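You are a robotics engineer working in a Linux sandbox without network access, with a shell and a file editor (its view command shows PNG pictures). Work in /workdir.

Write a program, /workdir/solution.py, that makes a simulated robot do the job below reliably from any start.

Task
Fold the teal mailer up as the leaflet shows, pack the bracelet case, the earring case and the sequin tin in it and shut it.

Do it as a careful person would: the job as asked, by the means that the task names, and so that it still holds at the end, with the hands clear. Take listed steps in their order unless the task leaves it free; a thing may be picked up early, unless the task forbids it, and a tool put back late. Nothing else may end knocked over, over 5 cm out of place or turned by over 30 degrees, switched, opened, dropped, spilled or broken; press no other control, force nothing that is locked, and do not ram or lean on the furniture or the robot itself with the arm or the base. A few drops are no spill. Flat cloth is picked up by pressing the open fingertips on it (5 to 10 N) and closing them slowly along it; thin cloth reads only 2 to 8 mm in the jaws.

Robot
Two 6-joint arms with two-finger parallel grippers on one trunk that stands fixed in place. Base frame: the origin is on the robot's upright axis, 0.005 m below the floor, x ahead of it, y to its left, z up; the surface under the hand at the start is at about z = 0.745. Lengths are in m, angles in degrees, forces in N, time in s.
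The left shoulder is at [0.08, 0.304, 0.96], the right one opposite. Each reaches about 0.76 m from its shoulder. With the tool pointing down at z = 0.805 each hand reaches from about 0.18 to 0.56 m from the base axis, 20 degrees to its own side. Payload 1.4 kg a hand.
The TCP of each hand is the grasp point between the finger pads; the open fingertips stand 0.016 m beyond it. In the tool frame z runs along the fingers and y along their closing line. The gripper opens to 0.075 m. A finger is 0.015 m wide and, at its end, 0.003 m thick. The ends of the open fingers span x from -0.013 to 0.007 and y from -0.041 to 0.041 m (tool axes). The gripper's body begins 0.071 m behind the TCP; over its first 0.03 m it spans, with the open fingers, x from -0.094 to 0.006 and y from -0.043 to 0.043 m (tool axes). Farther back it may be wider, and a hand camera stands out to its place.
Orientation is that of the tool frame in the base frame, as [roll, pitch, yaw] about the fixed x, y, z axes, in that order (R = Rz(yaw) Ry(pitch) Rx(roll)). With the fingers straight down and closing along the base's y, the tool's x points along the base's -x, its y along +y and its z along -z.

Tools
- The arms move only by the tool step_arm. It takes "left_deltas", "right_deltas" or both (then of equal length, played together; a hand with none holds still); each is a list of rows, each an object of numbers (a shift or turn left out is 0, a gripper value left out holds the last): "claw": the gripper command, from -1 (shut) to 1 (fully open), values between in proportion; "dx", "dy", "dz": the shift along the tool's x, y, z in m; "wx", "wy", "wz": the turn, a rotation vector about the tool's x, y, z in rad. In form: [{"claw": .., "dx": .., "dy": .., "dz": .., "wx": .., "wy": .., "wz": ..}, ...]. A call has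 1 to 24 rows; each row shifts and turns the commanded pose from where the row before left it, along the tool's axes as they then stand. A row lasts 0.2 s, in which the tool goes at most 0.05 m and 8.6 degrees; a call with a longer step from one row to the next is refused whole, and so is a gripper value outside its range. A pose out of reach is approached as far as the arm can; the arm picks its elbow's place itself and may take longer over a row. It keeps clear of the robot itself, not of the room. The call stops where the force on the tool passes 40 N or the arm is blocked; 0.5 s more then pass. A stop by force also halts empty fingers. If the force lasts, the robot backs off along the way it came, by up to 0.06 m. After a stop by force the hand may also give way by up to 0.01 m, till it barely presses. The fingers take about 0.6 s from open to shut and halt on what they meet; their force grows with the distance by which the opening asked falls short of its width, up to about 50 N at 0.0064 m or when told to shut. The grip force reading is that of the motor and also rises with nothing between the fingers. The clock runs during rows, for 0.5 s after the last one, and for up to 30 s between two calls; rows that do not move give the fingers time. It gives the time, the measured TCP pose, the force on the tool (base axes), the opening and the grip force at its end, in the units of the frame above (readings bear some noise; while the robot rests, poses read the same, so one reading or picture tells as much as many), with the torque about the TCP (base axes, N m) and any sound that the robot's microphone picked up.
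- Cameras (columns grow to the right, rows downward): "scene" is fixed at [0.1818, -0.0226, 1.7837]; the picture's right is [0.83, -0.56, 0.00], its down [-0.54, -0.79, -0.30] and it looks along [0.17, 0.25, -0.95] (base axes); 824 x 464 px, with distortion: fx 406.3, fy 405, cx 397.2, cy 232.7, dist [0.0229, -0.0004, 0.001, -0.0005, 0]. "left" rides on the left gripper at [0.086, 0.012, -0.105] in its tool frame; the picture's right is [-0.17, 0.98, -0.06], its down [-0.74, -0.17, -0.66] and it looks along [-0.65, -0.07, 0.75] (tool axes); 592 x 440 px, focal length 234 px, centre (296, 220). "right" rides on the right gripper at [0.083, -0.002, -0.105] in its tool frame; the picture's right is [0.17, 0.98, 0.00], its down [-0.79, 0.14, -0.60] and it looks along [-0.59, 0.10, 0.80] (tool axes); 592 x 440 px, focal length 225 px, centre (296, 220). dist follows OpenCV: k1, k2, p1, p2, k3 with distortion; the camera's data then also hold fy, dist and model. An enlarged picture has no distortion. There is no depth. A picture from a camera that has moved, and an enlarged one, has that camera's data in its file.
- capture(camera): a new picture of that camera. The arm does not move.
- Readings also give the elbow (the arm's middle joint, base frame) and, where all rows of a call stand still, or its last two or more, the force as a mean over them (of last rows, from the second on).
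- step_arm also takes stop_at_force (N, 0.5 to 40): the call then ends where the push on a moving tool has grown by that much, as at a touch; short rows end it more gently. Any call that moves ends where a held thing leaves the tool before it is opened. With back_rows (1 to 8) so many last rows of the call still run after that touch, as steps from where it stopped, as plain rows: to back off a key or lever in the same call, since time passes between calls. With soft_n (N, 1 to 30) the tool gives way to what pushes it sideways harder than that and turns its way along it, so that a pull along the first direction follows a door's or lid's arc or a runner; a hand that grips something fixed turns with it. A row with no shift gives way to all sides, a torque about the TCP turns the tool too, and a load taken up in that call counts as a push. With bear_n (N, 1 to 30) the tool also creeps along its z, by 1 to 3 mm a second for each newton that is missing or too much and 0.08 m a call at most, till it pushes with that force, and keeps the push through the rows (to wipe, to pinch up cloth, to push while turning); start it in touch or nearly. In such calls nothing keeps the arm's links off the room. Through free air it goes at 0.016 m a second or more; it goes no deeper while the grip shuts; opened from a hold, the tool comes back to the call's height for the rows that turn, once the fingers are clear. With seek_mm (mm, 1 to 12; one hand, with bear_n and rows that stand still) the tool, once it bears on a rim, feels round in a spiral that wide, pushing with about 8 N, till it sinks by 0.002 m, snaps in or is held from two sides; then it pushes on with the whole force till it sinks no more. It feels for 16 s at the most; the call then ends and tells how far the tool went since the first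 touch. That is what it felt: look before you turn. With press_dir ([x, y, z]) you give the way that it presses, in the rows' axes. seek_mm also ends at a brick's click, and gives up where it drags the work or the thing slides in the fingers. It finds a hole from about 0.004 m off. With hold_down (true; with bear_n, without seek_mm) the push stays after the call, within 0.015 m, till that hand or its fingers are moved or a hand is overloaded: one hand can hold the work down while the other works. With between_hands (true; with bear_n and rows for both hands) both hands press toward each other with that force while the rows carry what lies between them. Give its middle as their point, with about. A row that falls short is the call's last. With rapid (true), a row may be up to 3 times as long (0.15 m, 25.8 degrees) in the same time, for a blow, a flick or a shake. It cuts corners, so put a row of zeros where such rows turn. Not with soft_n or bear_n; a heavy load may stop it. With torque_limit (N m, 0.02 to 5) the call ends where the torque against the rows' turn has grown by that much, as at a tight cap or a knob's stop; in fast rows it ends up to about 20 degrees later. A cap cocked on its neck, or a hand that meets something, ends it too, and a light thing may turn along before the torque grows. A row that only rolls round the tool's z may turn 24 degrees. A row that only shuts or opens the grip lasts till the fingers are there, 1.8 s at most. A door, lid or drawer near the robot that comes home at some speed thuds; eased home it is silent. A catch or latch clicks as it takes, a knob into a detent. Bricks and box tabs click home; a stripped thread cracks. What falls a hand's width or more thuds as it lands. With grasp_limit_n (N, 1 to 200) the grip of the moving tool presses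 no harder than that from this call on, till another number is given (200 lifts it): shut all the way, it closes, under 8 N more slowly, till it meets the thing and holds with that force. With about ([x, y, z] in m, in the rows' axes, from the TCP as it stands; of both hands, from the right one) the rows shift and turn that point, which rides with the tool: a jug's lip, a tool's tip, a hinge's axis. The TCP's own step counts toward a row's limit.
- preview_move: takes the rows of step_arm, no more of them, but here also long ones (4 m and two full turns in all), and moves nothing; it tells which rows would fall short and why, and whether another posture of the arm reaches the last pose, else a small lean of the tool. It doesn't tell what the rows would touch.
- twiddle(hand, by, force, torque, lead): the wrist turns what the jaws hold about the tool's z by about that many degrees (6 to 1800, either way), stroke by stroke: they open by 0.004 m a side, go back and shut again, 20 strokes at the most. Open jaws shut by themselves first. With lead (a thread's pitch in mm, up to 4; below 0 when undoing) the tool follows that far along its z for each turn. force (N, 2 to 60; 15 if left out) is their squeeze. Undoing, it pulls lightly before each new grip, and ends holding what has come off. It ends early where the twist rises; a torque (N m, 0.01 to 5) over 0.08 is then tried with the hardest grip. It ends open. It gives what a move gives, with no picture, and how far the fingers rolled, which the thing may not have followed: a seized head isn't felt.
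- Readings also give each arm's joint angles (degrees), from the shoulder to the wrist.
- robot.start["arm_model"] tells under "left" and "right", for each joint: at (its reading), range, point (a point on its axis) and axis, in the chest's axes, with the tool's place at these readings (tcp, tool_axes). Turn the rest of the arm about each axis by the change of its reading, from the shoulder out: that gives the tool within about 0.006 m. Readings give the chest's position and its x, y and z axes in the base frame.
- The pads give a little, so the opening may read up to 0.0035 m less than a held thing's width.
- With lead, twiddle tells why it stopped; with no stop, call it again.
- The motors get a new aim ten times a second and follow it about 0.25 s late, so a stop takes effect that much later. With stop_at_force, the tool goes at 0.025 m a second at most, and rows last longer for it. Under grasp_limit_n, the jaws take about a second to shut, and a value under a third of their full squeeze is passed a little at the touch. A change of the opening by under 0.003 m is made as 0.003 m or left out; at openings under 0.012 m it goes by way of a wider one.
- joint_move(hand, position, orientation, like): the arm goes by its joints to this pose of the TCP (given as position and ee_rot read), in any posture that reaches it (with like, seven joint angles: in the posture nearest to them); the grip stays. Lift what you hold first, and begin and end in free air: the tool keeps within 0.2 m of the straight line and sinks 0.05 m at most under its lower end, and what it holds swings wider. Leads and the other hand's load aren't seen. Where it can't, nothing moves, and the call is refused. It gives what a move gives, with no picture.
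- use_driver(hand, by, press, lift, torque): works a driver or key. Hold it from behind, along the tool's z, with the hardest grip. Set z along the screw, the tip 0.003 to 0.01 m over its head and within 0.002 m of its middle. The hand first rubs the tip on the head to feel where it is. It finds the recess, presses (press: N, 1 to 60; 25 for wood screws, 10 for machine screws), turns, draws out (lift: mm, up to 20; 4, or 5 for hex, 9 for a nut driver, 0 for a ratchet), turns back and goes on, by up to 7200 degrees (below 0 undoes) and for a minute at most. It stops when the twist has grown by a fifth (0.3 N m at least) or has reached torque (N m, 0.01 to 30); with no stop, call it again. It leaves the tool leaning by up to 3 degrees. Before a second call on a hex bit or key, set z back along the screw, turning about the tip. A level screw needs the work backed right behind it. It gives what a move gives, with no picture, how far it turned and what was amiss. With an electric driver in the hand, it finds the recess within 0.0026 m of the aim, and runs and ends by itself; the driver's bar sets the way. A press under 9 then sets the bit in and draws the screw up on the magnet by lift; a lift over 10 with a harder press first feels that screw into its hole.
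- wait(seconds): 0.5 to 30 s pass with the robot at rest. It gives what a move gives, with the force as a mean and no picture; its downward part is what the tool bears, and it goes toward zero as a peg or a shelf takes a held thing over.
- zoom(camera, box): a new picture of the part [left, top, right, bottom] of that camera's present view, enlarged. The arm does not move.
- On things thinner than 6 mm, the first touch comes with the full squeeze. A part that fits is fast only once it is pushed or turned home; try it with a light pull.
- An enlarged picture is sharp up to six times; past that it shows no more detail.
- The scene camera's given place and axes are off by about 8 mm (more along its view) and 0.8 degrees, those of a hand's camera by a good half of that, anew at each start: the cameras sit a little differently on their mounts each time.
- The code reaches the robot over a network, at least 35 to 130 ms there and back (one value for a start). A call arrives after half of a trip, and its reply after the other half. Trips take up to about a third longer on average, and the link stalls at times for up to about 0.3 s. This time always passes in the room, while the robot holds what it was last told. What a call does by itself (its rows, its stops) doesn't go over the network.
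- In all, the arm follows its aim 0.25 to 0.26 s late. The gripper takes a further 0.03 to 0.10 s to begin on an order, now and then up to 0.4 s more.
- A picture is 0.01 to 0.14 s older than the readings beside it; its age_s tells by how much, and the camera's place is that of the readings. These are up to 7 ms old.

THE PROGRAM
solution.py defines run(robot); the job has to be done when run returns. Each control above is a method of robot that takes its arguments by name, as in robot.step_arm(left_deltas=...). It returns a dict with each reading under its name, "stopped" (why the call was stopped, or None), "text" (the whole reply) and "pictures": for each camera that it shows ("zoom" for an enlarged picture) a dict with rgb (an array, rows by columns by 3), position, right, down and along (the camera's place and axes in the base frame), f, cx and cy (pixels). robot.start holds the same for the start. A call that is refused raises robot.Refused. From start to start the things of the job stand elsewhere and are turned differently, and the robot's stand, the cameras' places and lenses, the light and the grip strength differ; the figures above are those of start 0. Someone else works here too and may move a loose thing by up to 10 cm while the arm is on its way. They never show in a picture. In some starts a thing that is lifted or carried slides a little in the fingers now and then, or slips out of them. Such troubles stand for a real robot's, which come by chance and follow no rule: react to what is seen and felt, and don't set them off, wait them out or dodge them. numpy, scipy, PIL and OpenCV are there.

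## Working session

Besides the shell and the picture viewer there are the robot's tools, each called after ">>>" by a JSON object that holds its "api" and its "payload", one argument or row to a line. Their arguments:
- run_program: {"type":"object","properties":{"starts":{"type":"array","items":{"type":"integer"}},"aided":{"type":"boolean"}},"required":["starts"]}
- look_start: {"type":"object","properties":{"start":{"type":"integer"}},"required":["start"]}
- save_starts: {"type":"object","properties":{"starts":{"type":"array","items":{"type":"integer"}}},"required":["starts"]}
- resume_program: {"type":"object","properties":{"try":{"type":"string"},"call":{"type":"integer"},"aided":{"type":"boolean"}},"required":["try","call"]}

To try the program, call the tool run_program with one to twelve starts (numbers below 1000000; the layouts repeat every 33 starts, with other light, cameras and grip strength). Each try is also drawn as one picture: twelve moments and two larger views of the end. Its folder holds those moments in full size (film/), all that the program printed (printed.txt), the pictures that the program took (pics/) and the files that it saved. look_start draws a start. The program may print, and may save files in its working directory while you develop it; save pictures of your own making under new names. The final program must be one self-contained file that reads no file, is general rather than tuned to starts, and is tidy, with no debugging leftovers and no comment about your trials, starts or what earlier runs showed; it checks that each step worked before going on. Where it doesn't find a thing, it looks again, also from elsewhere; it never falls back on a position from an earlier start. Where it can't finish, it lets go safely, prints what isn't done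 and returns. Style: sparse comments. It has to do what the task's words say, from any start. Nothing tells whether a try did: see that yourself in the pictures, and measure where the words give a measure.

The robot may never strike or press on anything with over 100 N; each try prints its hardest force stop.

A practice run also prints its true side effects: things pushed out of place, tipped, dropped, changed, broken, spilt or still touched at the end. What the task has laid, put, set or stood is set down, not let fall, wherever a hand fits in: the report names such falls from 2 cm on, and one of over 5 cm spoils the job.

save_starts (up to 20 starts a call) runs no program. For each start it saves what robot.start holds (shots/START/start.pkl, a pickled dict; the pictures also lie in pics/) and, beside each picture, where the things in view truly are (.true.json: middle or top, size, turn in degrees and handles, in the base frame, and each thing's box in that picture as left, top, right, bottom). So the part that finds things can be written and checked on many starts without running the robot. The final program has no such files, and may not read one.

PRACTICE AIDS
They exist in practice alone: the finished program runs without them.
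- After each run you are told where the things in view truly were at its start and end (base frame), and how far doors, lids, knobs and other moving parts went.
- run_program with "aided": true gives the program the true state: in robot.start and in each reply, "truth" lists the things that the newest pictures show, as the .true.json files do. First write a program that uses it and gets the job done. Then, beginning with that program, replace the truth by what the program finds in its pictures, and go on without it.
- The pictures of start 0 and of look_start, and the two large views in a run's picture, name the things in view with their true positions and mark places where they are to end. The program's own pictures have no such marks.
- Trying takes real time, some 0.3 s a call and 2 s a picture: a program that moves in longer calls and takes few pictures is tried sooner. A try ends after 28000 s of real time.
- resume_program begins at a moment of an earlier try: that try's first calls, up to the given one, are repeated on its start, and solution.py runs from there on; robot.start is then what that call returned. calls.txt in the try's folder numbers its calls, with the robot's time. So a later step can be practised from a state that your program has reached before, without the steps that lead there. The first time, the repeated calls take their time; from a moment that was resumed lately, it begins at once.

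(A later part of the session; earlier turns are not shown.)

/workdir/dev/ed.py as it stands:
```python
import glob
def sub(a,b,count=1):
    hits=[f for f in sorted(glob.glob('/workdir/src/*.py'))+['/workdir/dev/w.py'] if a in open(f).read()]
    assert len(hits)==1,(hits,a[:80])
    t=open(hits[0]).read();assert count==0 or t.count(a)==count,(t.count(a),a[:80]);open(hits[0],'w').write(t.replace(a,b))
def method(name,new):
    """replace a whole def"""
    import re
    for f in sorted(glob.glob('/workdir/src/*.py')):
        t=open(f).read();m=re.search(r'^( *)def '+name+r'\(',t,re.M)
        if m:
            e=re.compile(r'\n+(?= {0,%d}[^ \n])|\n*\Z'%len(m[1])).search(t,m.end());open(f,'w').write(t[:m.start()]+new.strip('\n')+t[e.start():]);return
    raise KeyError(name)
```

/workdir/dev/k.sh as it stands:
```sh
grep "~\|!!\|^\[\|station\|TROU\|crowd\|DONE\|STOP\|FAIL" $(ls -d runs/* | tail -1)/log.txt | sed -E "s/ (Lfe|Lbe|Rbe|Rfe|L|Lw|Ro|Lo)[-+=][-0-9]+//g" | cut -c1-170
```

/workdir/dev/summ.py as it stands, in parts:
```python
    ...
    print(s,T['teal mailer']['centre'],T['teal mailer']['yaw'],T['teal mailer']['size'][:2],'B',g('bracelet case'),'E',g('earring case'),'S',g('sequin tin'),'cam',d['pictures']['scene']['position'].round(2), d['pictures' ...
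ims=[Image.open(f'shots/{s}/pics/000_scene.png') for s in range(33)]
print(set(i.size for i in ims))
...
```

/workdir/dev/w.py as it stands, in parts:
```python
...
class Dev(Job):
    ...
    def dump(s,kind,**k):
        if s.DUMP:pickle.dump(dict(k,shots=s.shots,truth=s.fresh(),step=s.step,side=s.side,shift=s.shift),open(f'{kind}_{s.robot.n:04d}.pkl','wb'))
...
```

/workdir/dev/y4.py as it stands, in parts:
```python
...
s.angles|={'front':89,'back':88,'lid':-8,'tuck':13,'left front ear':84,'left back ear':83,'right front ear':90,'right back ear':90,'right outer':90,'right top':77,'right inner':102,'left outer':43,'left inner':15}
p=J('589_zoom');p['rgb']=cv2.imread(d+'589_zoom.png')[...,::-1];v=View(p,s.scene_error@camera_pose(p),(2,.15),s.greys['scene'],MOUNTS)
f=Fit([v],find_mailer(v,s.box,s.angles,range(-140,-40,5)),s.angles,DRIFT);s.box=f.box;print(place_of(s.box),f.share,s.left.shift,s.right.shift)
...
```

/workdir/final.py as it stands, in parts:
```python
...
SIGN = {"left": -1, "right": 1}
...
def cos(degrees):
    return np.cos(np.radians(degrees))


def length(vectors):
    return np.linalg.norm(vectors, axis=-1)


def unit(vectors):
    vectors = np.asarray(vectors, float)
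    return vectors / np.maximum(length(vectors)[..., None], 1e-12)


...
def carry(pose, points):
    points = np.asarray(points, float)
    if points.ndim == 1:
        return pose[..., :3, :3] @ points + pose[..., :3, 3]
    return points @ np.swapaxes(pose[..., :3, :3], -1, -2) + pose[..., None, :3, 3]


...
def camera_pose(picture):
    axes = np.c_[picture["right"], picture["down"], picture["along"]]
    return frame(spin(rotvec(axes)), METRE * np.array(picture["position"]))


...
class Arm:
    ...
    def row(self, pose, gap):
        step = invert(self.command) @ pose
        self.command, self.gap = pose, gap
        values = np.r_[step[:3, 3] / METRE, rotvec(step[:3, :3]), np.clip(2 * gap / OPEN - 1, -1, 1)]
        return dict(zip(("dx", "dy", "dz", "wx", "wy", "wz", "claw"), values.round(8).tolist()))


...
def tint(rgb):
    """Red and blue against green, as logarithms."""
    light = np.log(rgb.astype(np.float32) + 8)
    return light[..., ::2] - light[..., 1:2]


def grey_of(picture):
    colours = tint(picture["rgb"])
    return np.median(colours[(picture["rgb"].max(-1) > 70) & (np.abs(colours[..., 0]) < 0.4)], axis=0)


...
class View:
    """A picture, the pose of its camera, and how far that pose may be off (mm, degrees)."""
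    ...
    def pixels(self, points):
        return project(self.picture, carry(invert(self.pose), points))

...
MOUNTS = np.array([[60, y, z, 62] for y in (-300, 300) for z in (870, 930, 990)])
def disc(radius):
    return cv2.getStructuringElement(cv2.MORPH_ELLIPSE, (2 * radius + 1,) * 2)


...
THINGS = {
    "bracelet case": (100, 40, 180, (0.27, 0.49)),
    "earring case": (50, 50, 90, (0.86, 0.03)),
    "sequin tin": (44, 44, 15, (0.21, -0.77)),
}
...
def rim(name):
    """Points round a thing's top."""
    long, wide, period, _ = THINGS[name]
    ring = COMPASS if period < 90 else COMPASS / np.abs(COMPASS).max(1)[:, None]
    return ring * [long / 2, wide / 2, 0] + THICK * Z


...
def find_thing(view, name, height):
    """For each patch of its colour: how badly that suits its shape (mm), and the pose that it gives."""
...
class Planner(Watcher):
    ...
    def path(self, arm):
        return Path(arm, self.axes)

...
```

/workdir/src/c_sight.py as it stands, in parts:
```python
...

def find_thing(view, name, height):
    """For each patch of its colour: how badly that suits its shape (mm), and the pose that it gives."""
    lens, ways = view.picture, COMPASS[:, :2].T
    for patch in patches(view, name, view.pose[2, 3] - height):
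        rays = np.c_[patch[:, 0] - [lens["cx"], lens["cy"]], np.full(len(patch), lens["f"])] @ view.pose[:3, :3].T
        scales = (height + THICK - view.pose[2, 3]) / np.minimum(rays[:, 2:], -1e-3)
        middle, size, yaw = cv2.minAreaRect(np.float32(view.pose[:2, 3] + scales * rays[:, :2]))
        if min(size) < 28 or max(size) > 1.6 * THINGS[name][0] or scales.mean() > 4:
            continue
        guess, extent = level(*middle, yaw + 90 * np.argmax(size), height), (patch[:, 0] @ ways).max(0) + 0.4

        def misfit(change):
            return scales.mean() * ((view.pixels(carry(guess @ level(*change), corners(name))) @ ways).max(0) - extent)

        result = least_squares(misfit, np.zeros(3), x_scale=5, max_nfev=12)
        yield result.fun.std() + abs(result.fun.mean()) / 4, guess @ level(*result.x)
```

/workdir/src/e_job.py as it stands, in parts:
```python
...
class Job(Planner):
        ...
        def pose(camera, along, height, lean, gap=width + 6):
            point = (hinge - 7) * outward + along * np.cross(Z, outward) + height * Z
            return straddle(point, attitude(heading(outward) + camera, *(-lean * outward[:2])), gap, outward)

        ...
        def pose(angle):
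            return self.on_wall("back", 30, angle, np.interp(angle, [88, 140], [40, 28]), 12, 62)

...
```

View /workdir/dev/a.png

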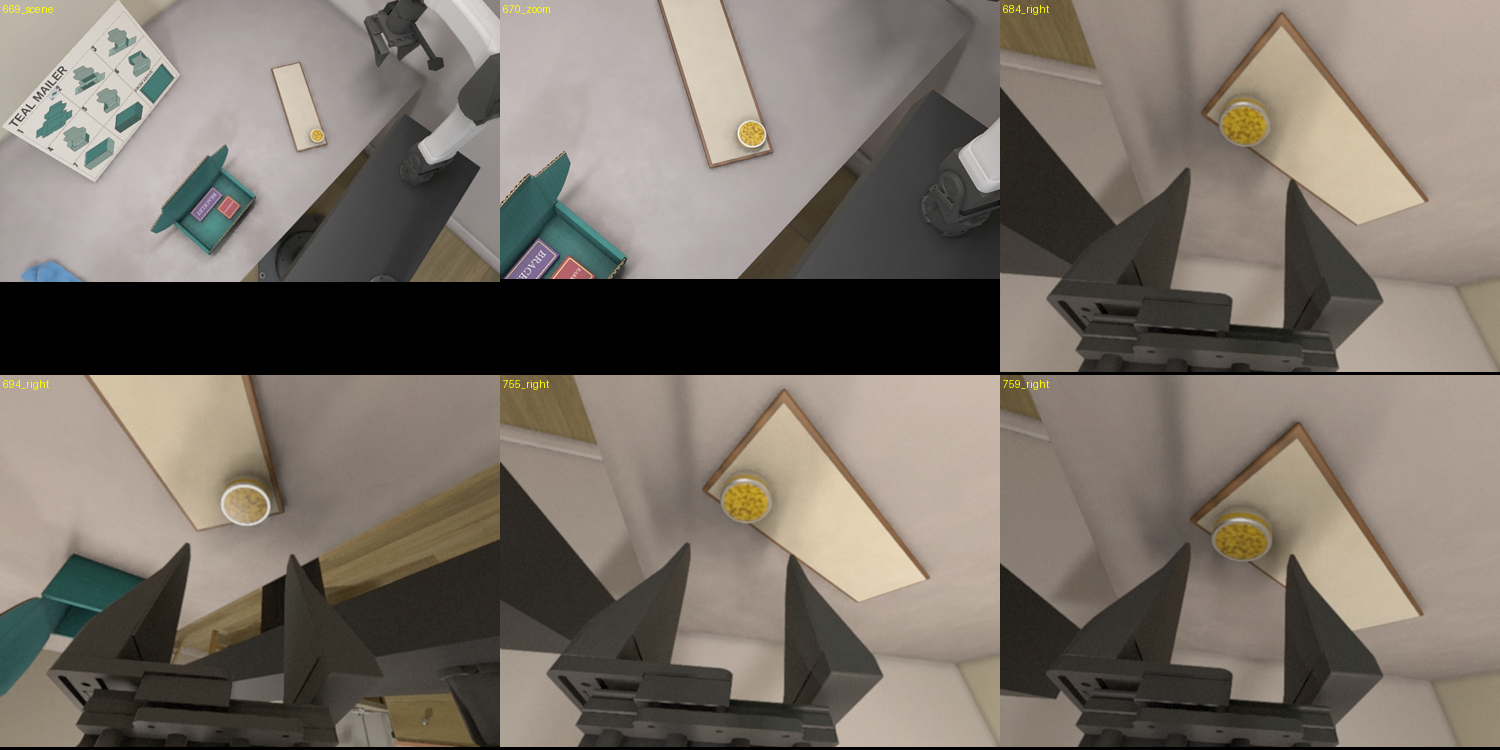

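```bash
cd /workdir && cat src/d_plan.py; cat dev/lib.py; cat runs/152_start405/pics/684_right.json | head -c 900
```

```text
# ---------------------------------------------------------------- watching

TABLE = 745
HOME = (410, 110, -90)
FLAT = np.r_[15, 15, 3, np.full(len(HINGES), 0.01)]
DRIFT = np.r_[8, 8, 3, np.full(len(HINGES), 4.0)]
# The angles at which a side's outer wall, top and inner wall come to rest on their way to being locked.
WALL_STATES = [(0, 0, 22), (42, 0, 18), (40, 45, 16), (45, 45, 42), (51, 45, 68), (89.7, 77, 102.3)]


class Watcher(Body):
    """What the robot knows of the mailer, the things and the room.

    Work on one side of the mailer is described in axes in which that side is the right one.
    """

    def __init__(self, robot):
        super().__init__(robot)
        self.scene = robot.start["pictures"]["scene"]
        self.greys = {name: grey_of(picture) for name, picture in robot.start["pictures"].items()}
        self.scene_error = np.eye(4)
        self.box, self.board, self.room = level(*HOME, TABLE), None, None
        self.angles, self.doubt, self.drift = dict.fromkeys(HINGES, 0.0), FLAT.copy(), DRIFT.copy()
        self.things, self.side, self.right_limit, self.towable = {}, "right", -300, False

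    @property
    def mirror(self):
        return np.diag([SIGN[self.side], 1.0, 1, 1])

    @property
    def axes(self):
        return self.box @ self.mirror

    def part(self, name):
        return name if name in PANELS else f"{self.side} {name.replace('_', ' ')}"

    def angle(self, name):
        return self.angles[self.part(name)]

    def spot(self, name, u, v, outside=0.0, **angles):
        """Where a point of the blank, so far off its outer face, gets to with these hinge angles."""
        poses = fold(self.angles | {self.part(hinge): angle for hinge, angle in angles.items()})
        return carry(self.mirror @ poses[NAMES.index(self.part(name))] @ self.mirror, [u, v, -outside])

    def expect(self, doubt, **angles):
        for name, angle in angles.items():
            self.angles[self.part(name)] = angle
            self.doubt[3 + HINGES.index(self.part(name))] = doubt

    def fix(self, **angles):
        """Note creases that can no longer move."""
        self.expect(0.1, **angles)
        self.drift[[3 + HINGES.index(self.part(name)) for name in angles]] = 0.1

    def robot_balls(self, margin):
        return np.vstack([MOUNTS] + [np.c_[arm.balls(arm.q, self.opening(arm)), RADII + margin]
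                                     for arm in self.arms.values()])

    def hand_view(self, arm, doubt=(0.5, 0.15)):
        picture = self.robot.capture(camera=arm.name)["pictures"][arm.name]
        return View(picture, arm.tip() @ arm.eye, doubt, self.greys[arm.name], self.robot_balls(2))

    def scene_view(self, points=None, doubt=(2, 0.15)):
        """A picture from the scene camera, enlarged round the points if any are given."""
        if points is None:
            picture = self.robot.capture(camera="scene")["pictures"]["scene"]
        else:
            pixels = project(self.scene, carry(invert(self.scene_error @ camera_pose(self.scene)), points))
            size = np.array(self.scene["rgb"].shape[1::-1])
            box = np.r_[np.clip(pixels.min(0) - 25, 0, size - 80), np.clip(pixels.max(0) + 25, 80, size)]
            picture = self.robot.zoom(camera="scene", box=box.astype(int).tolist())["pictures"]["zoom"]
        return View(picture, self.scene_error @ camera_pose(picture), doubt, self.greys["scene"],
                    self.robot_balls(4 + doubt[0]))

    def look(self, *arms, unsure=(), around=0, span=40):
        """Find the mailer's pose and folds anew, trusting the first hand's camera the most.

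        For hinges that may stand at any angle, the hands first get out of the scene camera's way.
        """
        views = [self.hand_view(arm, doubt) for arm, doubt in zip(arms, [(0.5, 0.15), (1.5, 0.4)])]
        if unsure:
            self.stand_clear(*arms)
        area = carry(self.box, skin(self.angles))[:, None] + around * COMPASS[::3]
        views.append(self.scene_view(area.reshape(-1, 3)))
        fit = self.explain(views, unsure, span)
        if fit.share < 0.45:
            raise Trouble("the mailer is not where it was")
        self.box, self.angles, self.doubt = fit.box, fit.angles, fit.doubt
        self.towable |= self.angles["front"] > 20.5
        return fit

    def explain(self, views, unsure, span):
        """The best fit, trying other places for the mailer and other angles for hinges that look wrong."""
        doubt = np.hypot(self.doubt, self.drift)
        best = Fit(views, self.box, self.angles, doubt)
        rough = find_mailer(views[-1], self.box, self.angles, place_of(self.box)[2] + np.arange(-span, span + 1, 5))
        if rough is not None and np.any(apart(rough, best.box) > [8, 5]):
            best = max(best, Fit(views, rough, self.angles, doubt), key=lambda fit: fit.score)
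        # The tuck flap is mostly seen edge on, and may then look wrong at any angle.
        steady = (self.drift[3:] < 1) | (np.array([*self.angles.values()]) < 12) | np.isin(HINGES, "tuck")
        urge = np.where(np.isin(HINGES, [*map(self.part, unsure)]), 1000.0, -1000 * steady)
        for _ in range(len(unsure) + 2):
            index = np.argmax(best.suspicion + urge)
            if best.suspicion[index] + urge[index] < 12:
                break
            hinge, reluctance = HINGES[index], 0.04 if urge[index] > 0 else 14 / doubt[3 + index] ** 2
            urge[index] = -1000
            states = [[angle] for angle in range(-15, 111, 25) if abs(angle - best.angles[hinge]) > 10]
            if hinge.endswith("outer"):
                states = WALL_STATES
            elif hinge == "lid" and "tuck" in unsure:
                states = list(product(range(-15, 111, 25), (-15, 20, 55, 88)))
            doubt[3 + index:3 + index + len(states[0])] = 10
            rivals = [Fit(views, best.box, best.angles | dict(zip(HINGES[index:], state)), doubt) for state in states]
            best = max(best, *rivals,
                       key=lambda fit: fit.score - reluctance * abs(fit.angles[hinge] - self.angles[hinge]))
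        return best


# ---------------------------------------------------------------- planning

HAND = slice(2 * len(FINGER) + len(PALM))
LINKS = slice(HAND.stop, None)
HAUL, NEVER = 4, 1e4
STRIDES = 0.2 * length(np.moveaxis(np.indices((3, 3, 3)) - 1, 0, -1) * [0.5, 1, 1])


def lack(room, wanted):
    return np.maximum(wanted - room, 0) ** 2


def clearance(tree, points, radii=0):
    return np.minimum(tree.query(points, distance_upper_bound=100)[0], 100) - radii


def spacing(balls, others):
    """The free room round each ball of one arm up to the other arm."""
    return (length(balls[..., None, :] - others[..., None, :, :]) - RADII).min(-1) - RADII


class Planner(Watcher):
    """Free ways for the arms, and places for the mailer at which they can work on it."""

    def __init__(self, robot):
        super().__init__(robot)
        self.chance = np.random.default_rng(0)
        self.chosen, self.failed = None, []

    def path(self, arm):
        return Path(arm, self.axes)

    def hazard(self, arm, postures, card, bulk):
        other = self.other(arm)
        balls = arm.balls(postures, max(arm.gap, 40))
        radii = RADII + bulk * (RADII == RADII[0])
        room = np.min([clearance(card, balls, radii), clearance(self.room.obstacles, balls, radii),
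                       balls[..., 2] - radii - self.box[2, 3], balls[..., 1] - radii - self.right_limit + 100,
                       spacing(balls, other.balls(other.goal, other.gap))], 0)
        return lack(room, 32).max(-1) + 10 * lack(arm.ease(arm.tip(postures)), 3)

    def travel(self, arm, pose, gap=None, bulk=0):
        """Take the hand to a pose in the base frame, round whatever is in the way."""
        end = arm.solve(pose)
        card = cKDTree(carry(self.box, skin(self.angles)))
        route = np.linspace(arm.goal, end, 4)
        lifted = [[arm.goal, *(arm.inverse(moved(stop, z=lift)) for stop in (arm.tip(arm.goal), pose)), end]
                  for lift in (40, 80, 130)]
        routes = np.array([route, *lifted])
        for spread in (25, 20, 15, 10, 6, 4, 0):
            routes[:, 1:3] = np.clip(routes[:, 1:3], *arm.limits.T)
            postures = np.linspace(routes[:, :-1], routes[:, 1:], 7, axis=2).reshape(len(routes), -1, 6)
            steps = length(np.diff(arm.balls(postures, OPEN), axis=1)).max(-1)
            hazard = self.hazard(arm, postures, card, bulk)
            route = routes[np.argmin((steps * (20 + hazard[:, 1:] + hazard[:, :-1])).sum(1))]
            if hazard[0].max() <= hazard[0, [0, -1]].max() + 1 and spread == 25:
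                break
            scatter = self.chance.normal(size=(40, 4, 6)) * self.chance.random((40, 4, 1)) * [[0], [1], [1], [0]]
            routes = np.array([route, *(route + spread * scatter)])
        self.play(Path(arm).swing(route[1]).swing(route[2], gap).swing(end))

    def rest(self, arm):
        point = np.array([290, 560 if arm is self.left else max(self.right_limit, -450), self.box[2, 3] + 235])
        return frame(attitude(arm.bearing(point) + 180), point)

    def park(self, arm):
        if apart(arm.tip(arm.goal), self.rest(arm))[0] > 20:
            self.travel(arm, self.rest(arm))

    def stand_clear(self, *first):
        for arm in dict.fromkeys([*first, self.left, self.right]):
            self.park(arm)

    def inspect(self, hinges):
        """Look from aside as well, since different angles can look alike from above."""
        index, ways = NAMES.index(self.part(hinges[0])), np.arange(180, 361, 15)
        aim = carry(fold(self.angles)[index], OUTLINES[index].mean(0))
        poses = self.box @ frame(turn(Z, ways), aim) @ frame(attitude(0, 30), (110, 0, 130))
        card = cKDTree(carry(self.box, skin(self.angles)))
        costs = {arm: self.hazard(arm, arm.inverse(poses), card, 0) + 10 * lack(arm.ease(poses), 3) - 50 * sin(ways)
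                 for arm in self.arms.values()}
        arm = min(costs, key=lambda arm: costs[arm].min())
        self.travel(arm, poses[costs[arm].argmin()], NARROW)
        self.look(arm, unsure=hinges)

    def crowding(self, boxes):
        """What speaks against the mailer lying at these poses."""
        close = lack(clearance(self.room.obstacles, carry(boxes, skin(self.angles)[::2])), 20).sum(-1) / 25
        return close + lack(self.room.depth(carry(boxes, OUTLINES[0])), 5).max(-1) / 60

    def strain(self, plan, boxes):
        """How near to its limits a plan takes the arms. To press on the table, they aim nearer to the body."""
        eases = [arm.ease(boxes[..., None, :, :] @ poses, 22 * (poses[:, 2, 3:] < 3)).min(-1)
                 for arm, poses in plan.items()]
        return sum(lack(ease, 5) / 2 + lack(ease, 18) / 120 + 5 * lack(ease, -1) for ease in eases)

    def risk(self, plan, boxes):
        """How near a plan takes the arms to the table's edge, the room, the mailer and each other."""
        card, total, bodies = cKDTree(skin(self.angles)), 0, []
        for arm, poses in plan.items():
            tips = boxes[:, None] @ poses
            balls = arm.balls(arm.inverse(tips), 40)
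            links = (balls[:, :, LINKS] - boxes[:, None, None, :3, 3]) @ boxes[:, None, :3, :3]
            total += (lack(self.room.depth(tips[..., :3, 3]), 55) * (poses[:, 2, 3] < 3)).max(1) / 15
            total += lack(clearance(self.room.obstacles, balls, RADII), 15).max((1, 2)) / 8
            total += lack(clearance(card, links, RADII[LINKS]), 6).max((1, 2)) / 12
            bodies.append(balls)
        if len(bodies) == 2:
            worker, holder = bodies[0], bodies[1][:, :1]
            total += lack(np.minimum(spacing(worker, holder), spacing(holder, worker))[..., LINKS], 15).max((1, 2)) / 12
        return total

    def grips(self):
        """The ways to move the mailer, each with its plan, its cost, and whether it can turn it."""
        grips = []
        if self.angles["back"] < 40:
            ways = product(self.arms.values(), (-130, 0, 130), range(0, 360, 45))
            grips += [(partial(self.drag, arm, pose), {arm: np.array([pose, backed(pose, 50)])}, 3, False)
                      for arm, u, camera in ways for pose in [frame(attitude(camera), (u, 0, 2))]]
        if self.towable:
            ways = product(self.arms.values(), (-40, 40), (0, 180), (0, -12, 12, -24, 24))
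            grips += [(partial(self.tow, arm, way), {arm: self.front_keys(*way)}, abs(way[2]) / 12, True)
                      for arm, *way in ways]
        return grips

    def haulage(self, yaw):
        """Places for the mailer, the cost of getting to each, and a function that gives the first move there."""
        here, grips = place_of(self.box), self.grips()
        yaw = here[2] + wrap(yaw - here[2])
        spans = [at + step * np.arange(min((low - at) // step, -1), max((high - at) // step, 1) + 1)
                 for at, step, low, high in zip(here, (16, 36, 9), (290, -100, yaw - 70), (540, 440, yaw + 70))]
        places = np.stack(np.meshgrid(*spans, indexing="ij"), -1)
        boxes = level(*np.moveaxis(places, -1, 0), self.box[2, 3])
        strain = np.array([extra + 3 * self.failed.count(("grip", index)) + self.strain(plan, boxes)
                           + NEVER * (not turns) * (places[..., 2] != here[2])
                           for index, (_, plan, extra, turns) in enumerate(grips)])
        toll = (strain + self.crowding(boxes)) / 6 + np.maximum(strain - 12, 0)
        held, free = np.full(strain.shape, NEVER), NEVER * np.any(places != here, -1)
        for _ in range(36):
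            held = np.minimum(grey_erosion(held, structure=-STRIDES[None]) + toll, free + strain + HAUL)
            free = np.minimum(free, held.min(0))

        def first_move(goal):
            route = [np.unravel_index(length(places - goal).argmin(), free.shape)]
            grip = held.argmin(0)[route[0]]
            costs = np.pad(held[grip], 1, constant_values=np.inf)
            while held[grip][route[-1]] < (free + strain[grip] + HAUL)[route[-1]]:
                near = costs[tuple(slice(i, i + 3) for i in route[-1])] + STRIDES + NEVER * (STRIDES == 0)
                route.append(tuple(np.add(route[-1], np.unravel_index(near.argmin(), near.shape)) - 1))
            if free[route[-1]] > 0:
                return first_move(places[route[-1]])
            self.chosen = "grip", grip
            return partial(grips[grip][0], np.array([boxes[node] for node in route[::-1]]))

        return places[free > 0], free[free > 0], first_move

    def rate(self, plan, variants, home, places, fares=0):
        """The best pair of a place and a variant: its cost, the variant's index, and the place."""
        boxes = level(*places.T, self.box[2, 3])
        askew = np.abs(wrap(places[:, 2] - home[2]))
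        away = (length(places[:, :2] - home[:2]) / 200) ** 2 + (askew / 40) ** 2 + lack(-askew, -55) / 10
        cost = fares + away + self.crowding(boxes)
        fair = np.argsort(cost)[:1500]
        choices = []
        for index, (extra, self.side, *arguments) in enumerate(variants):
            poses = {arm: placed(self.mirror, np.array(keys)) for arm, keys in plan(*arguments).items()}
            total = extra + 2 * self.failed.count(index) + cost[fair] + self.strain(poses, boxes[fair])
            few = np.argsort(total)[:80]
            total = total[few] + self.risk(poses, boxes[fair[few]])
            choices.append((total.min(), index, places[fair[few[total.argmin()]]]))
        return min(choices)

    def station(self, plan, variants, home=HOME, moves=8):
        """Choose among the variants of a step, first moving the mailer where that helps.

        A variant is its cost, its side and the plan's arguments. The plan gives each arm's key poses.
        """
        for move in range(moves + 1):
            staying, self.chosen, _ = self.rate(plan, variants, home, place_of(self.box)[None])
            cost = worth = staying - 2 - move
            if worth > HAUL + 1 and move < moves:
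                *ways, first_move = self.haulage(home[2])
                cost, _, place = self.rate(plan, variants, home, *ways)
            _, self.side, *arguments = variants[self.chosen]
            self.report(staying, cost, [first_move(place)] if cost < worth else [], arguments)
            if cost >= worth:
                return arguments
            self.side = "right"
            first_move(place)()

    def report(self, *_):
        pass

    def approach(self, *aims):
        """Bring each hand to its pose and opening."""
        arms = [arm for arm, _, _ in aims]
        self.park(self.other(arms[0]))
        for arm, pose, gap in aims:
            self.travel(arm, placed(self.axes, pose), gap)
        self.confirm(*arms)

    def confirm(self, *arms):
        """See that the mailer still lies as it did."""
        before = self.box
        self.look(*arms)
        if np.any(apart(before, self.box) > [15, 8]):
            raise Trouble("the mailer has moved")

    def clamp(self, path, force):
        """Play a path, shut the jaws, and make sure that they hold card."""
        self.play(path.jaws(0), grasp_limit_n=force)
        if self.opening(path.arm) > 5:
            self.play(Path(path.arm).stay(5))
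        if not 1 < self.opening(path.arm) < 8:
            raise Trouble("the jaws missed the card")

    def follow(self, arm, poses, limit=60, **options):
        for pose in poses:
            if self.steer(self.path(arm).line(pose, **{"rows": 2} | options), tries=1) > limit:
                raise Trouble("the hand is caught")

    def press_on(self, arm, pose, force):
        self.play(self.path(arm).line(moved(pose, z=8), 10).line(pose, 3).stay().stay(4, force=-force * Z))

    def lift_off(self, arm, height=80):
        self.play(self.path(arm).unload().back(12, rows=2).shift(z=height))

    def drag(self, arm, pose, boxes, force=11):
        """Slide the flat blank under the open fingertips. They slip on it, and so have to go farther."""
        self.approach((arm, moved(pose, z=50), OPEN))
        self.press_on(arm, pose, force)
        farther = frame(origin=np.outer([0.15, 0.3, 0.45], (boxes[-1] - boxes[0])[:3, 3])) @ boxes[-1]
        route, path = [*boxes, *farther[arm.ease(farther @ pose) > 3]], Path(arm)
        for before, after in zip(route, route[1:]):
            path.line(after @ pose, 12, force=force * (0.5 * unit((after - before)[:3, 3]) - Z))
        self.play(path)
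        self.play(Path(arm).line(arm.tip(), rows=3, force=-force * Z).shift(z=3, rows=3, relax=True).shift(z=60))
        self.box = boxes[-1]
        self.doubt[:3] = 15, 15, 8
        self.look(arm, around=40, span=90)

    @property
    def front_slope(self):
        """The angle at which the front wall is held. It would slide out of jaws that close much more askew."""
        return min(self.angles["front"] + 32, 62) if self.angles["front"] < 62 else 90

    def on_front(self, u, camera, lean, angle=None):
        """The pose in which the jaws hold the front wall by its faces."""
        slope = self.front_slope
        reach = 41 if slope < 90 else 37
        point = turn(X, -(angle or slope)) @ [u, -reach, 0] - 61.5 * Y
        return frame(turn(X, 90 - slope) @ attitude(camera, lean), point)

    def over_front(self, *way):
        return backed(self.on_front(*way, self.angles["front"]), 50)

    def front_keys(self, *way):
        return np.array([self.on_front(*way), self.on_front(*way, self.angles["front"]), self.over_front(*way)])

    def around_front(self, *way):
        """The pose from which the jaws close on the front wall, and the room that it takes up between them."""
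        wall, slope = self.angles["front"], self.front_slope
        slack = 22 * sin(slope - wall)
        return moved(self.on_front(*way, wall), 0, -sin(slope) * slack / 2, 1.5 - cos(slope) * slack / 2), slack

    def take_front(self, arm, *way):
        around, slack = self.around_front(*way)
        self.steer(self.path(arm).line(backed(around, 34), 12), within=1.5)
        self.play(self.path(arm).line(around, 7))
        self.clamp(self.path(arm).stay(gap=slack + 3).line(self.on_front(*way), rows=5, gap=0), 30)

    def leave_front(self, arm, *way):
        path = self.path(arm).unload(2).line(self.around_front(*way)[0], rows=4, gap=32)
        self.play(path.stay().back(50), grasp_limit_n=200)

    def tow(self, arm, way, boxes):
        """Slide the mailer by its front wall."""
        self.approach((arm, self.over_front(*way), 32))
        self.take_front(arm, *way)
        held, path = moved(self.on_front(*way), z=1), Path(arm)
        for before, after in zip(boxes, boxes[1:]):
            path.line(after @ held, 12, rows=1 + int(apart(before, after)[1] / 4))
        # A wall that springs back far pushes the mailer away as the jaws open.
        beyond = boxes[-1] @ moved(held, y=-10)
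        if self.front_slope < 90 and arm.ease(beyond) > 0:
            path.line(beyond)
        try:
            self.steer(path)
        finally:
            self.box = level(*place_of(arm.tip() @ invert(held)), self.box[2, 3])
            self.doubt[:3] = 12, 12, 6
        self.leave_front(arm, *way)
        self.look(arm)
import sys,glob,pickle,json,time
sys.path.insert(0,'/workdir/dev')
for _f in sorted(glob.glob('/workdir/src/*.py')):exec(compile(open(_f).read(),_f,'exec'))
np.set_printoptions(suppress=True,precision=1,linewidth=220)
{"position": [0.3177, -0.1503, 0.9261], "right": [0.9987, 0.0506, 0.0125], "down": [0.0234, -0.651, 0.7587], "along": [0.0465, -0.7575, -0.6512], "f": 247.8, "cx": 296.0, "cy": 220.0, "age_s": 0.052}
```

```bash
cd /workdir && cat > dev/z1.py <<'P'
exec(open('/workdir/dev/lib.py').read())
import os,re
def load(f,grey=None):
    p=json.load(open(f[:-4]+'.json'));p['rgb']=cv2.imread(f)[...,::-1].copy()
    return View(p,camera_pose(p),(1,1),grey_of(p) if grey is None else grey,MOUNTS[:1]+1e4*np.array([0,0,1,0]))
def picks(run):
    F=sorted(glob.glob(run+'/pics/*.png'),key=lambda f:int(os.path.basename(f).split('_')[0]))
    N=[(int(os.path.basename(f).split('_')[0]),os.path.basename(f)[:-4].split('_')[1]) for f in F]
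    greys={c:grey_of({'rgb':cv2.imread(f)[...,::-1]}) for f,(n,c) in list(zip(F,N))[::-1] if n<40}
    S=[i for i,(n,c) in enumerate(N) if c=='scene' and n>500]
    return [(F[i],greys[N[i][1]]) for i in range(S[0] if S else len(F),len(F)-1) if N[i][1] in SIGN and N[i+1][0]>N[i][0]+1 and N[i][0]<N[S[-1]][0]+30]
if __name__=='__main__':
    P=picks('/workdir/runs/152_start405');print([os.path.basename(f) for f,g in P],P[0][1],sorted(os.listdir('/workdir/runs/152_start405/pics'))[:8])
    out=[]
    for f,g in P:
        if os.path.basename(f)[:3] not in('684','694','704','759'):continue
        v=load(f,g);col=THINGS['sequin tin'][3];along=v.tint@np.float32(unit(col));row=[v.picture['rgb']]
        for k in (.3,.45,.65,.9):
            m=(along>k*length(col))&(along>cos(28)*length(v.tint));row.append(np.dstack([m*255]*3))
        out.append(np.hstack([r[80:260,190:400] for r in row]))
    cv2.imwrite('/workdir/dev/a.png',np.vstack(out)[...,::-1].astype(np.uint8))
P
python3 dev/z1.py
```

```text
['616_right.png', '621_right.png', '646_right.png', '650_right.png', '684_right.png', '694_right.png', '704_right.png', '714_right.png', '724_right.png', '734_right.png', '745_right.png', '755_right.png', '759_right.png'] [ 0.1 -0.1] ['000_left.json', '000_left.png', '000_right.json', '000_right.png', '000_scene.json', '000_scene.png', '003_scene.json', '003_scene.png']
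```

View /workdir/dev/a.png

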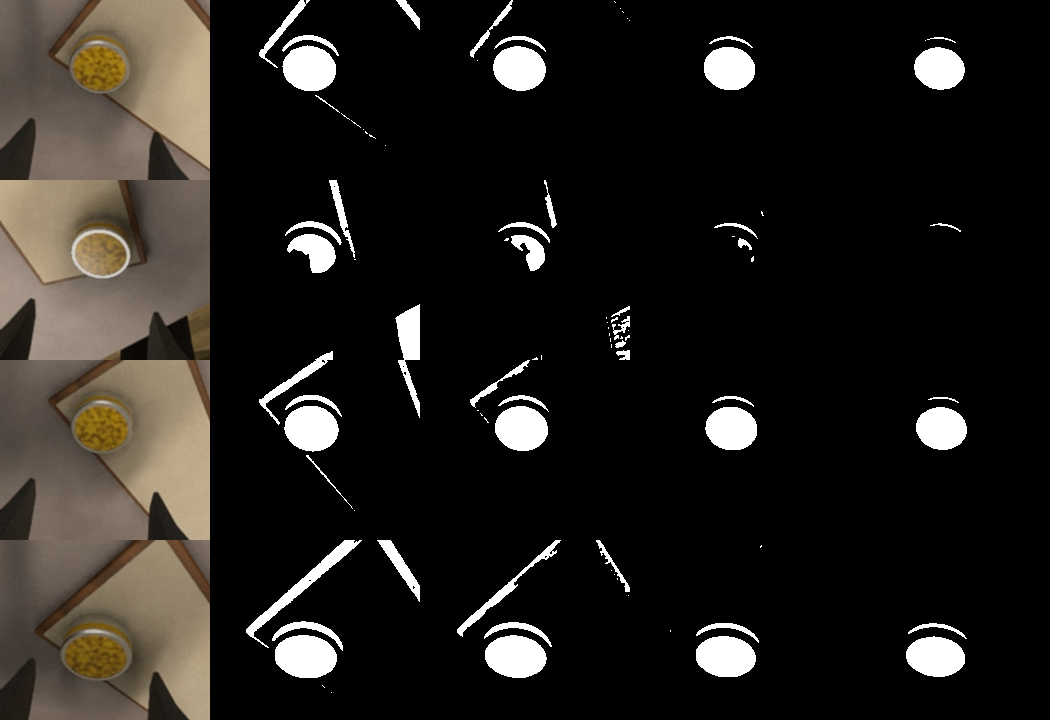

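```bash
cd /workdir && cat > dev/z2.py <<'P'
exec(open('/workdir/dev/z1.py').read().split("if __name__")[0])
def make(ks,op):
    def patches(view, name, distance):
        *_, period, colour = THINGS[name]
        along = view.tint @ np.float32(unit(colour))
        for k in ks:
            mask=(along > k * length(colour)) & (along > cos(28) * length(view.tint))
            r=1 + int(4 * view.picture["f"] / distance)
            mask = cv2.morphologyEx(np.uint8(mask), cv2.MORPH_CLOSE, disc(r))
            if op and period<90:mask = cv2.morphologyEx(mask, cv2.MORPH_OPEN, disc(r))
            yield from sorted(cv2.findContours(mask, cv2.RETR_EXTERNAL, cv2.CHAIN_APPROX_NONE)[0], key=len)[-20:]
    return patches
R=[r for r in sorted(glob.glob('/workdir/runs/1[345]*_start*')) if not os.path.exists(r+'/log.txt') and len(glob.glob(r+'/pics/*.png'))>100]
print(len(R));D=[]
for r in R:
    for f,g in picks(r):
        v=load(f,g);aim=v.pose[:3,3]+v.pose[:3,2]*(750+8-v.pose[2,3])/v.pose[2,2]
        row={}
        for name in THINGS:
            for key in ((.45,0),(.3,1),(.45,1),(.68,1)):
                patches=make(key[:1],key[1]);F=[(e,p) for e,p in find_thing(v,name,750) if length(p[:2,3]-aim[:2])<75]
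                row[name,key]=min(F,key=lambda x:x[0]) if F else (99,None)
        D.append((f,row))
pickle.dump(D,open('/tmp/z2.pkl','wb'))
P
time python3 dev/z2.py; cat > dev/z3.py <<'P'
exec(open('/workdir/dev/lib.py').read())
D=pickle.load(open('/tmp/z2.pkl','rb'));print(len(D));K=((.45,0),(.3,1),(.45,1),(.68,1))
for name in THINGS:
    S=[(f,[row[name,k] for k in K]) for f,row in D if min(row[name,k][0] for k in K)<8]
    print(name,len(S),[sum(x[i][0]<4.5 for f,x in S) for i in range(4)],'any',sum(min(e for e,p in x[1:])<4.5 for f,x in S),'median',np.median([[e for e,p in x] for f,x in S],0))
    for f,x in S:
        b=min(x[1:],key=lambda t:t[0]);d=length((b[1]-x[0][1])[:2,3]) if x[0][1] is not None and b[1] is not None else -1
        if d>1.5 or d<0 or b[0]>3:print('  ',f[14:].replace('/pics','').replace('_start',' '),np.array([e for e,p in x]),'moved %.1f'%d)
P
python3 dev/z3.py | cut -c1-110 | head -90
```

```text
60
395
bracelet case 58 [np.int64(54), np.int64(54), np.int64(54), np.int64(51)] any 56 median [1.8 1.5 1.8 2.2]
   131 229/566_right.png [4.  3.8 4.  4.6] moved 0.1
   131 229/571_right.png [4.5 4.3 4.5 5.2] moved 0.3
   131 229/589_right.png [4.8 4.6 4.8 5.7] moved 0.3
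   131 229/592_right.png [5.6 5.4 5.6 6.2] moved 0.2
   141 335/673_right.png [3.9 3.7 3.9 4.8] moved 0.1
   141 341/624_right.png [99.  99.  99.   1.8] moved -1.0
   142 346/610_right.png [4.  3.3 4.  4.7] moved 0.7
   143 357/575_right.png [3.7 3.6 3.7 4.2] moved 0.1
   143 361/628_right.png [3.7 3.6 3.7 3.9] moved 0.1
   152 402/657_right.png [3.4 3.6 3.4 3.3] moved 0.0
   152 427/620_right.png [3.6 3.5 3.6 3.7] moved 0.2
earring case 81 [np.int64(79), np.int64(70), np.int64(79), np.int64(79)] any 79 median [1.6 1.8 1.6 2. ]
   131 218/671_right.png [2.8 1.1 2.8 3. ] moved 1.9
   131 224/592_right.png [2.1 1.9 2.1 2.5] moved 1.8
   131 229/634_right.png [3.6 3.2 3.6 4.1] moved 0.3
   141 335/702_right.png [3.  3.1 3.  3.1] moved 0.0
   141 336/620_right.png [99.  99.  99.   6.5] moved -1.0
   141 336/625_right.png [ 6.8 99.   6.8 99. ] moved 0.0
   142 348/614_right.png [1.7 1.6 1.7 2.1] moved 1.6
   142 351/644_right.png [3.3 3.1 3.3 3.6] moved 0.5
   143 360/588_left.png [3.3 3.2 3.3 4.1] moved 1.0
   143 360/592_left.png [3.7 3.5 3.7 4.4] moved 1.1
sequin tin 112 [np.int64(94), np.int64(84), np.int64(84), np.int64(76)] any 89 median [1.3 1.3 1.4 1.9]
   131 217/649_right.png [ 2.4 99.  99.  99. ] moved -1.0
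   131 218/671_right.png [2.2 1.5 1.5 1.7] moved 3.4
   131 218/676_right.png [ 4.3 99.  99.  99. ] moved -1.0
   131 218/718_right.png [0.6 0.9 1.  1.9] moved 1.6
   131 221/677_right.png [ 3.6 99.  99.  99. ] moved -1.0
   141 331/694_left.png [ 3.8 99.  99.  99. ] moved -1.0
   141 332/671_right.png [ 3.8 99.  99.  99. ] moved -1.0
   141 332/709_right.png [2.7 3.4 0.5 0.7] moved 7.4
   141 334/657_left.png [ 5.1 99.  99.  99. ] moved -1.0
   141 335/702_right.png [ 1.8 99.  99.  99. ] moved -1.0
   141 337/663_right.png [ 3.7 99.  99.  99. ] moved -1.0
   141 340/636_right.png [ 4.3 99.  99.  99. ] moved -1.0
   142 342/714_right.png [99.  99.  99.   1.6] moved -1.0
   142 343/624_right.png [ 1.5 99.  99.  99. ] moved -1.0
   142 346/636_right.png [ 3.2 99.  99.  99. ] moved -1.0
   142 346/673_right.png [99.  99.  99.   1.8] moved -1.0
   142 348/646_right.png [ 4.1 99.  99.  99. ] moved -1.0
   142 351/678_right.png [ 4.1 99.  99.  99. ] moved -1.0
   142 353/652_right.png [ 3.9 99.  99.  99. ] moved -1.0
   143 355/691_left.png [ 4.1 99.  99.  99. ] moved -1.0
   143 355/696_left.png [ 4.9 99.  99.  99. ] moved -1.0
   143 356/649_right.png [ 1.6  2.4  2.1 99. ] moved 1.8
   143 356/681_right.png [99.   2.9  3.   1.7] moved -1.0
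   143 357/645_right.png [99.   2.   1.7  2.1] moved -1.0
   143 357/673_right.png [99.   1.9  1.6  2.1] moved -1.0
   143 357/697_right.png [99.   2.   1.6  2.1] moved -1.0
   143 360/588_left.png [ 3. 99. 99. 99.] moved -1.0
   143 360/621_left.png [99.   1.6  2.1 99. ] moved -1.0
   143 361/657_right.png [ 2.3 99.  99.  99. ] moved -1.0
   143 362/658_right.png [2.4 2.5 2.8 3. ] moved 1.8
   143 385/654_right.png [ 3.8 99.  99.  99. ] moved -1.0
   143 385/694_right.png [2.5 1.5 0.8 1.1] moved 4.5
   143 388/677_left.png [99.   1.6 99.  99. ] moved -1.0
   143 388/689_left.png [99.   3.8 99.  99. ] moved -1.0
   152 400/707_left.png [ 5. 99. 99. 99.] moved -1.0
   152 400/730_left.png [99.  99.   1.2  1.6] moved -1.0
   152 401/589_right.png [ 3.7 99.  99.  99. ] moved -1.0
   152 402/680_right.png [1.3 1.4 1.5 1.4] moved 1.6
   152 403/679_right.png [1.8 1.2 1.5 2. ] moved 1.6
   152 404/672_left.png [99.  99.   0.7  1.4] moved -1.0
   152 405/650_right.png [ 5.3 99.  99.  99. ] moved -1.0
   152 405/759_right.png [99.   4.7  0.8  0.6] moved -1.0
   152 407/652_right.png [ 4.3 99.  99.  99. ] moved -1.0
   152 426/653_left.png [99.   1.9  2.3  1.9] moved -1.0
   152 426/681_left.png [99.   0.6 99.  99. ] moved -1.0
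real	1m43.210s
user	1m30.929s
sys	0m3.766s
```

```bash
cd /workdir && sed -i 's/aim\[:2\])<75/aim[:2])<130/' dev/z2.py && python3 dev/z2.py && cat > dev/z4.py <<'P'
exec(open('/workdir/dev/z1.py').read().split("if __name__")[0])
D=pickle.load(open('/tmp/z2.pkl','rb'));K=((.45,0),(.3,1),(.45,1),(.68,1));name='sequin tin';T=[]
for f,row in D:
    x=[row[name,k] for k in K];b=min(x[1:],key=lambda t:t[0]);o=x[0]
    if (o[0]<4.5)!=(b[0]<4.5) or (o[0]<4.5 and length((b[1]-o[1])[:2,3])>2.5):
        v=load(f);im=v.picture['rgb'].copy()
        c=v.pixels((b if b[0]<4.5 else o)[1][:3,3]+[0,0,12]).astype(int)
        for (e,p),col in((o,(255,0,0)),(b,(0,255,255))):
            if e<4.5:
                for q in v.pixels(carry(p,rim(name))):cv2.circle(im,tuple(int(k) for k in q),1,col,-1)
        im=np.pad(im,((60,60),(60,60),(0,0)))[c[1]:c[1]+120,c[0]:c[0]+120]
        if im.shape!=(120,120,3):continue
        im=im.copy();cv2.putText(im,'%s %.1f %.1f'%(f[23:26],o[0],b[0]),(1,10),0,.35,(255,255,255));T.append(im)
print(len(T));T+=[0*T[0]]*(-len(T)%11)
cv2.imwrite('/workdir/dev/a.png',np.vstack([np.hstack(T[i:i+11]) for i in range(0,len(T),11)])[...,::-1])
P
python3 dev/z4.py
```

```text
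60
60
```

View /workdir/dev/a.png

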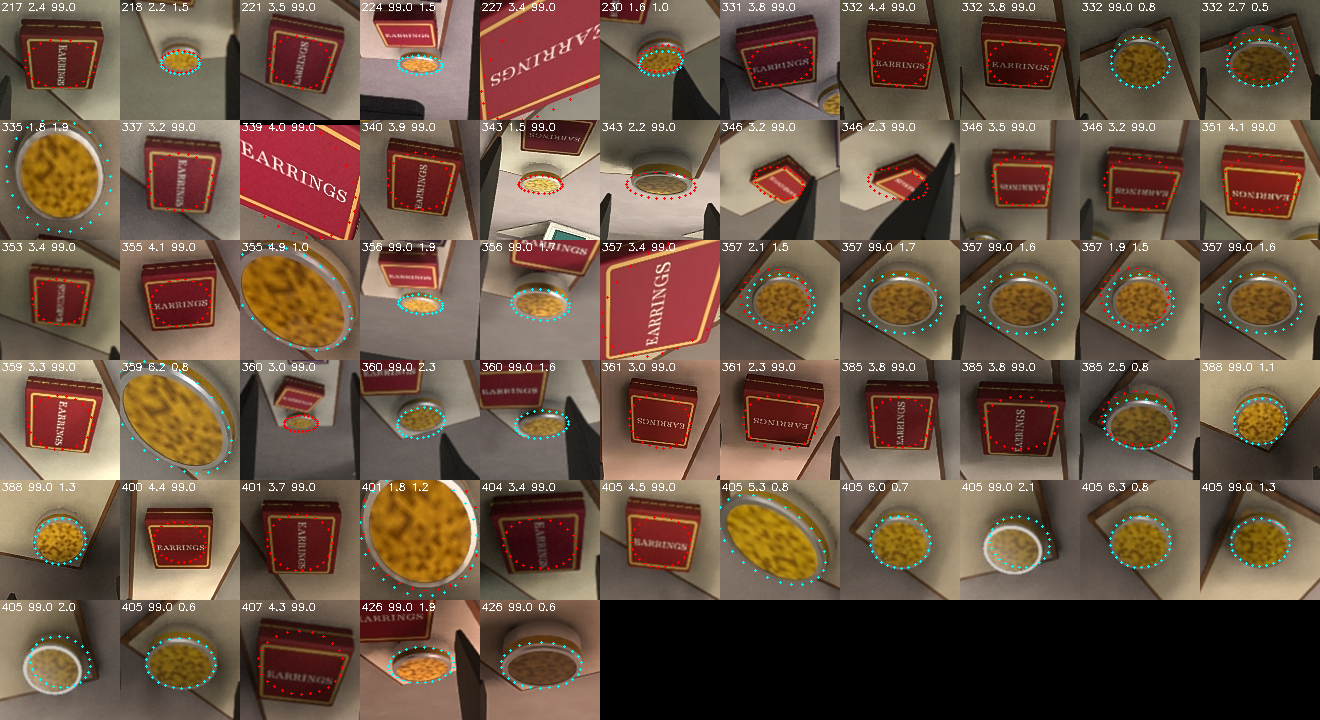

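```bash
cd /workdir && python3 - <<'P'
import sys;sys.path.insert(0,'dev')
from ed import *
method('patches','''
def patches(view, name, distance):
    """Outlines of the patches that have a thing's colour.

    Thin lines elsewhere share the tin's colour. From high above, the tin may glare instead.
    """
    def closed(mask):
        return cv2.morphologyEx(np.uint8(mask), cv2.MORPH_CLOSE, brush)

    *_, period, colour = THINGS[name]
    along, brush = view.tint @ np.float32(unit(colour)), disc(1 + int(4 * view.picture["f"] / distance))
    along *= along > cos(28) * length(view.tint)
    masks = [closed(along > share * length(colour)) for share in (0.3, 0.45, 0.68)]
    if period < 90:
        masks = [cv2.morphologyEx(mask, cv2.MORPH_OPEN, brush) for mask in masks]
        masks += [closed(view.rgb[..., 0] > light) for light in (205, 228, 248) if distance > 500]
    for mask in masks:
        yield from sorted(cv2.findContours(mask, cv2.RETR_EXTERNAL, cv2.CHAIN_APPROX_NONE)[0], key=len)[-20:]
''')
P
cat > dev/z5.py <<'P'
exec(open('/workdir/dev/z1.py').read().split("if __name__")[0])
new=patches
t=open('/workdir/old/src_152/c_sight.py').read();exec(t[t.index('def patches'):t.index('def find_thing')]);old=patches
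R=[r for r in sorted(glob.glob('/workdir/runs/1[45]*_start*')) if not os.path.exists(r+'/log.txt') and len(glob.glob(r+'/pics/*.png'))>100][int(sys.argv[1])::2]
T=[];n=0
for r in R:
    F=sorted(glob.glob(r+'/pics/*.png'),key=lambda f:int(os.path.basename(f).split('_')[0]));g=grey_of({'rgb':cv2.imread(r+'/pics/000_scene.png')[...,::-1]})
    S=[i for i,f in enumerate(F) if f.endswith('scene.png')];S=S[4:5]+S[-3:]
    for i in S+[i+1 for i in S[1:]]+[i-1 for i in S[2:]]:
        if not F[i].endswith(('scene.png','zoom.png')):continue
        v=load(F[i],g);n+=1
        for name in THINGS:
            X=[]
            for patches in (old,new):X.append(sorted([(e,p) for e,p in find_thing(v,name,750) if e<4.5 and p[0,3]>200],key=lambda x:x[0]))
            o,b=X
            if bool(o)!=bool(b) or (o and length((o[0][1]-b[0][1])[:2,3])>3):
              for which,(e,p) in [(w,x[0]) for w,x in enumerate(X) if x]:
                im=v.picture['rgb'].copy();c=v.pixels(p[:3,3]+[0,0,12]);k=1030/v.picture['f']*.8
                M=np.array([[k,0,60-k*c[0]],[0,k,60-k*c[1]]]);im=cv2.warpAffine(im,M,(120,120))
                for q in v.pixels(carry(p,rim(name))):cv2.circle(im,tuple(int(x) for x in M@[*q,1]),1,[(255,0,0),(0,255,255)][which],-1)
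                cv2.putText(im,'%s %s %s %.1f'%(r[-3:],os.path.basename(F[i])[:5],name[:3],e),(1,10),0,.35,(255,255,255));T.append(im)
print(n,len(T));pickle.dump(T,open('/tmp/z5_%s.pkl'%sys.argv[1],'wb'))
P
time (python3 dev/z5.py 0 & python3 dev/z5.py 1; wait); python3 - <<'P'
import pickle,cv2,numpy as np
T=sum((pickle.load(open(f'/tmp/z5_{i}.pkl','rb')) for i in (0,1)),[]);T+=[0*T[0]]*(-len(T)%11)
cv2.imwrite('/workdir/dev/a.png',np.vstack([np.hstack(T[i:i+11]) for i in range(0,len(T),11)])[...,::-1])
P
```

```text
216 16Traceback (most recent call last):
  File "/workdir/dev/z5.py", line 10, in <module>
    if not F[i].endswith(('scene.png','zoom.png')):continue
           ~^^^
IndexError: list index out of range

real	0m38.998s
user	1m2.327s
sys	0m1.278s
Traceback (most recent call last):
  File "<stdin>", line 2, in <module>
  File "<stdin>", line 2, in <genexpr>
FileNotFoundError: [Errno 2] No such file or directory: '/tmp/z5_1.pkl'
```

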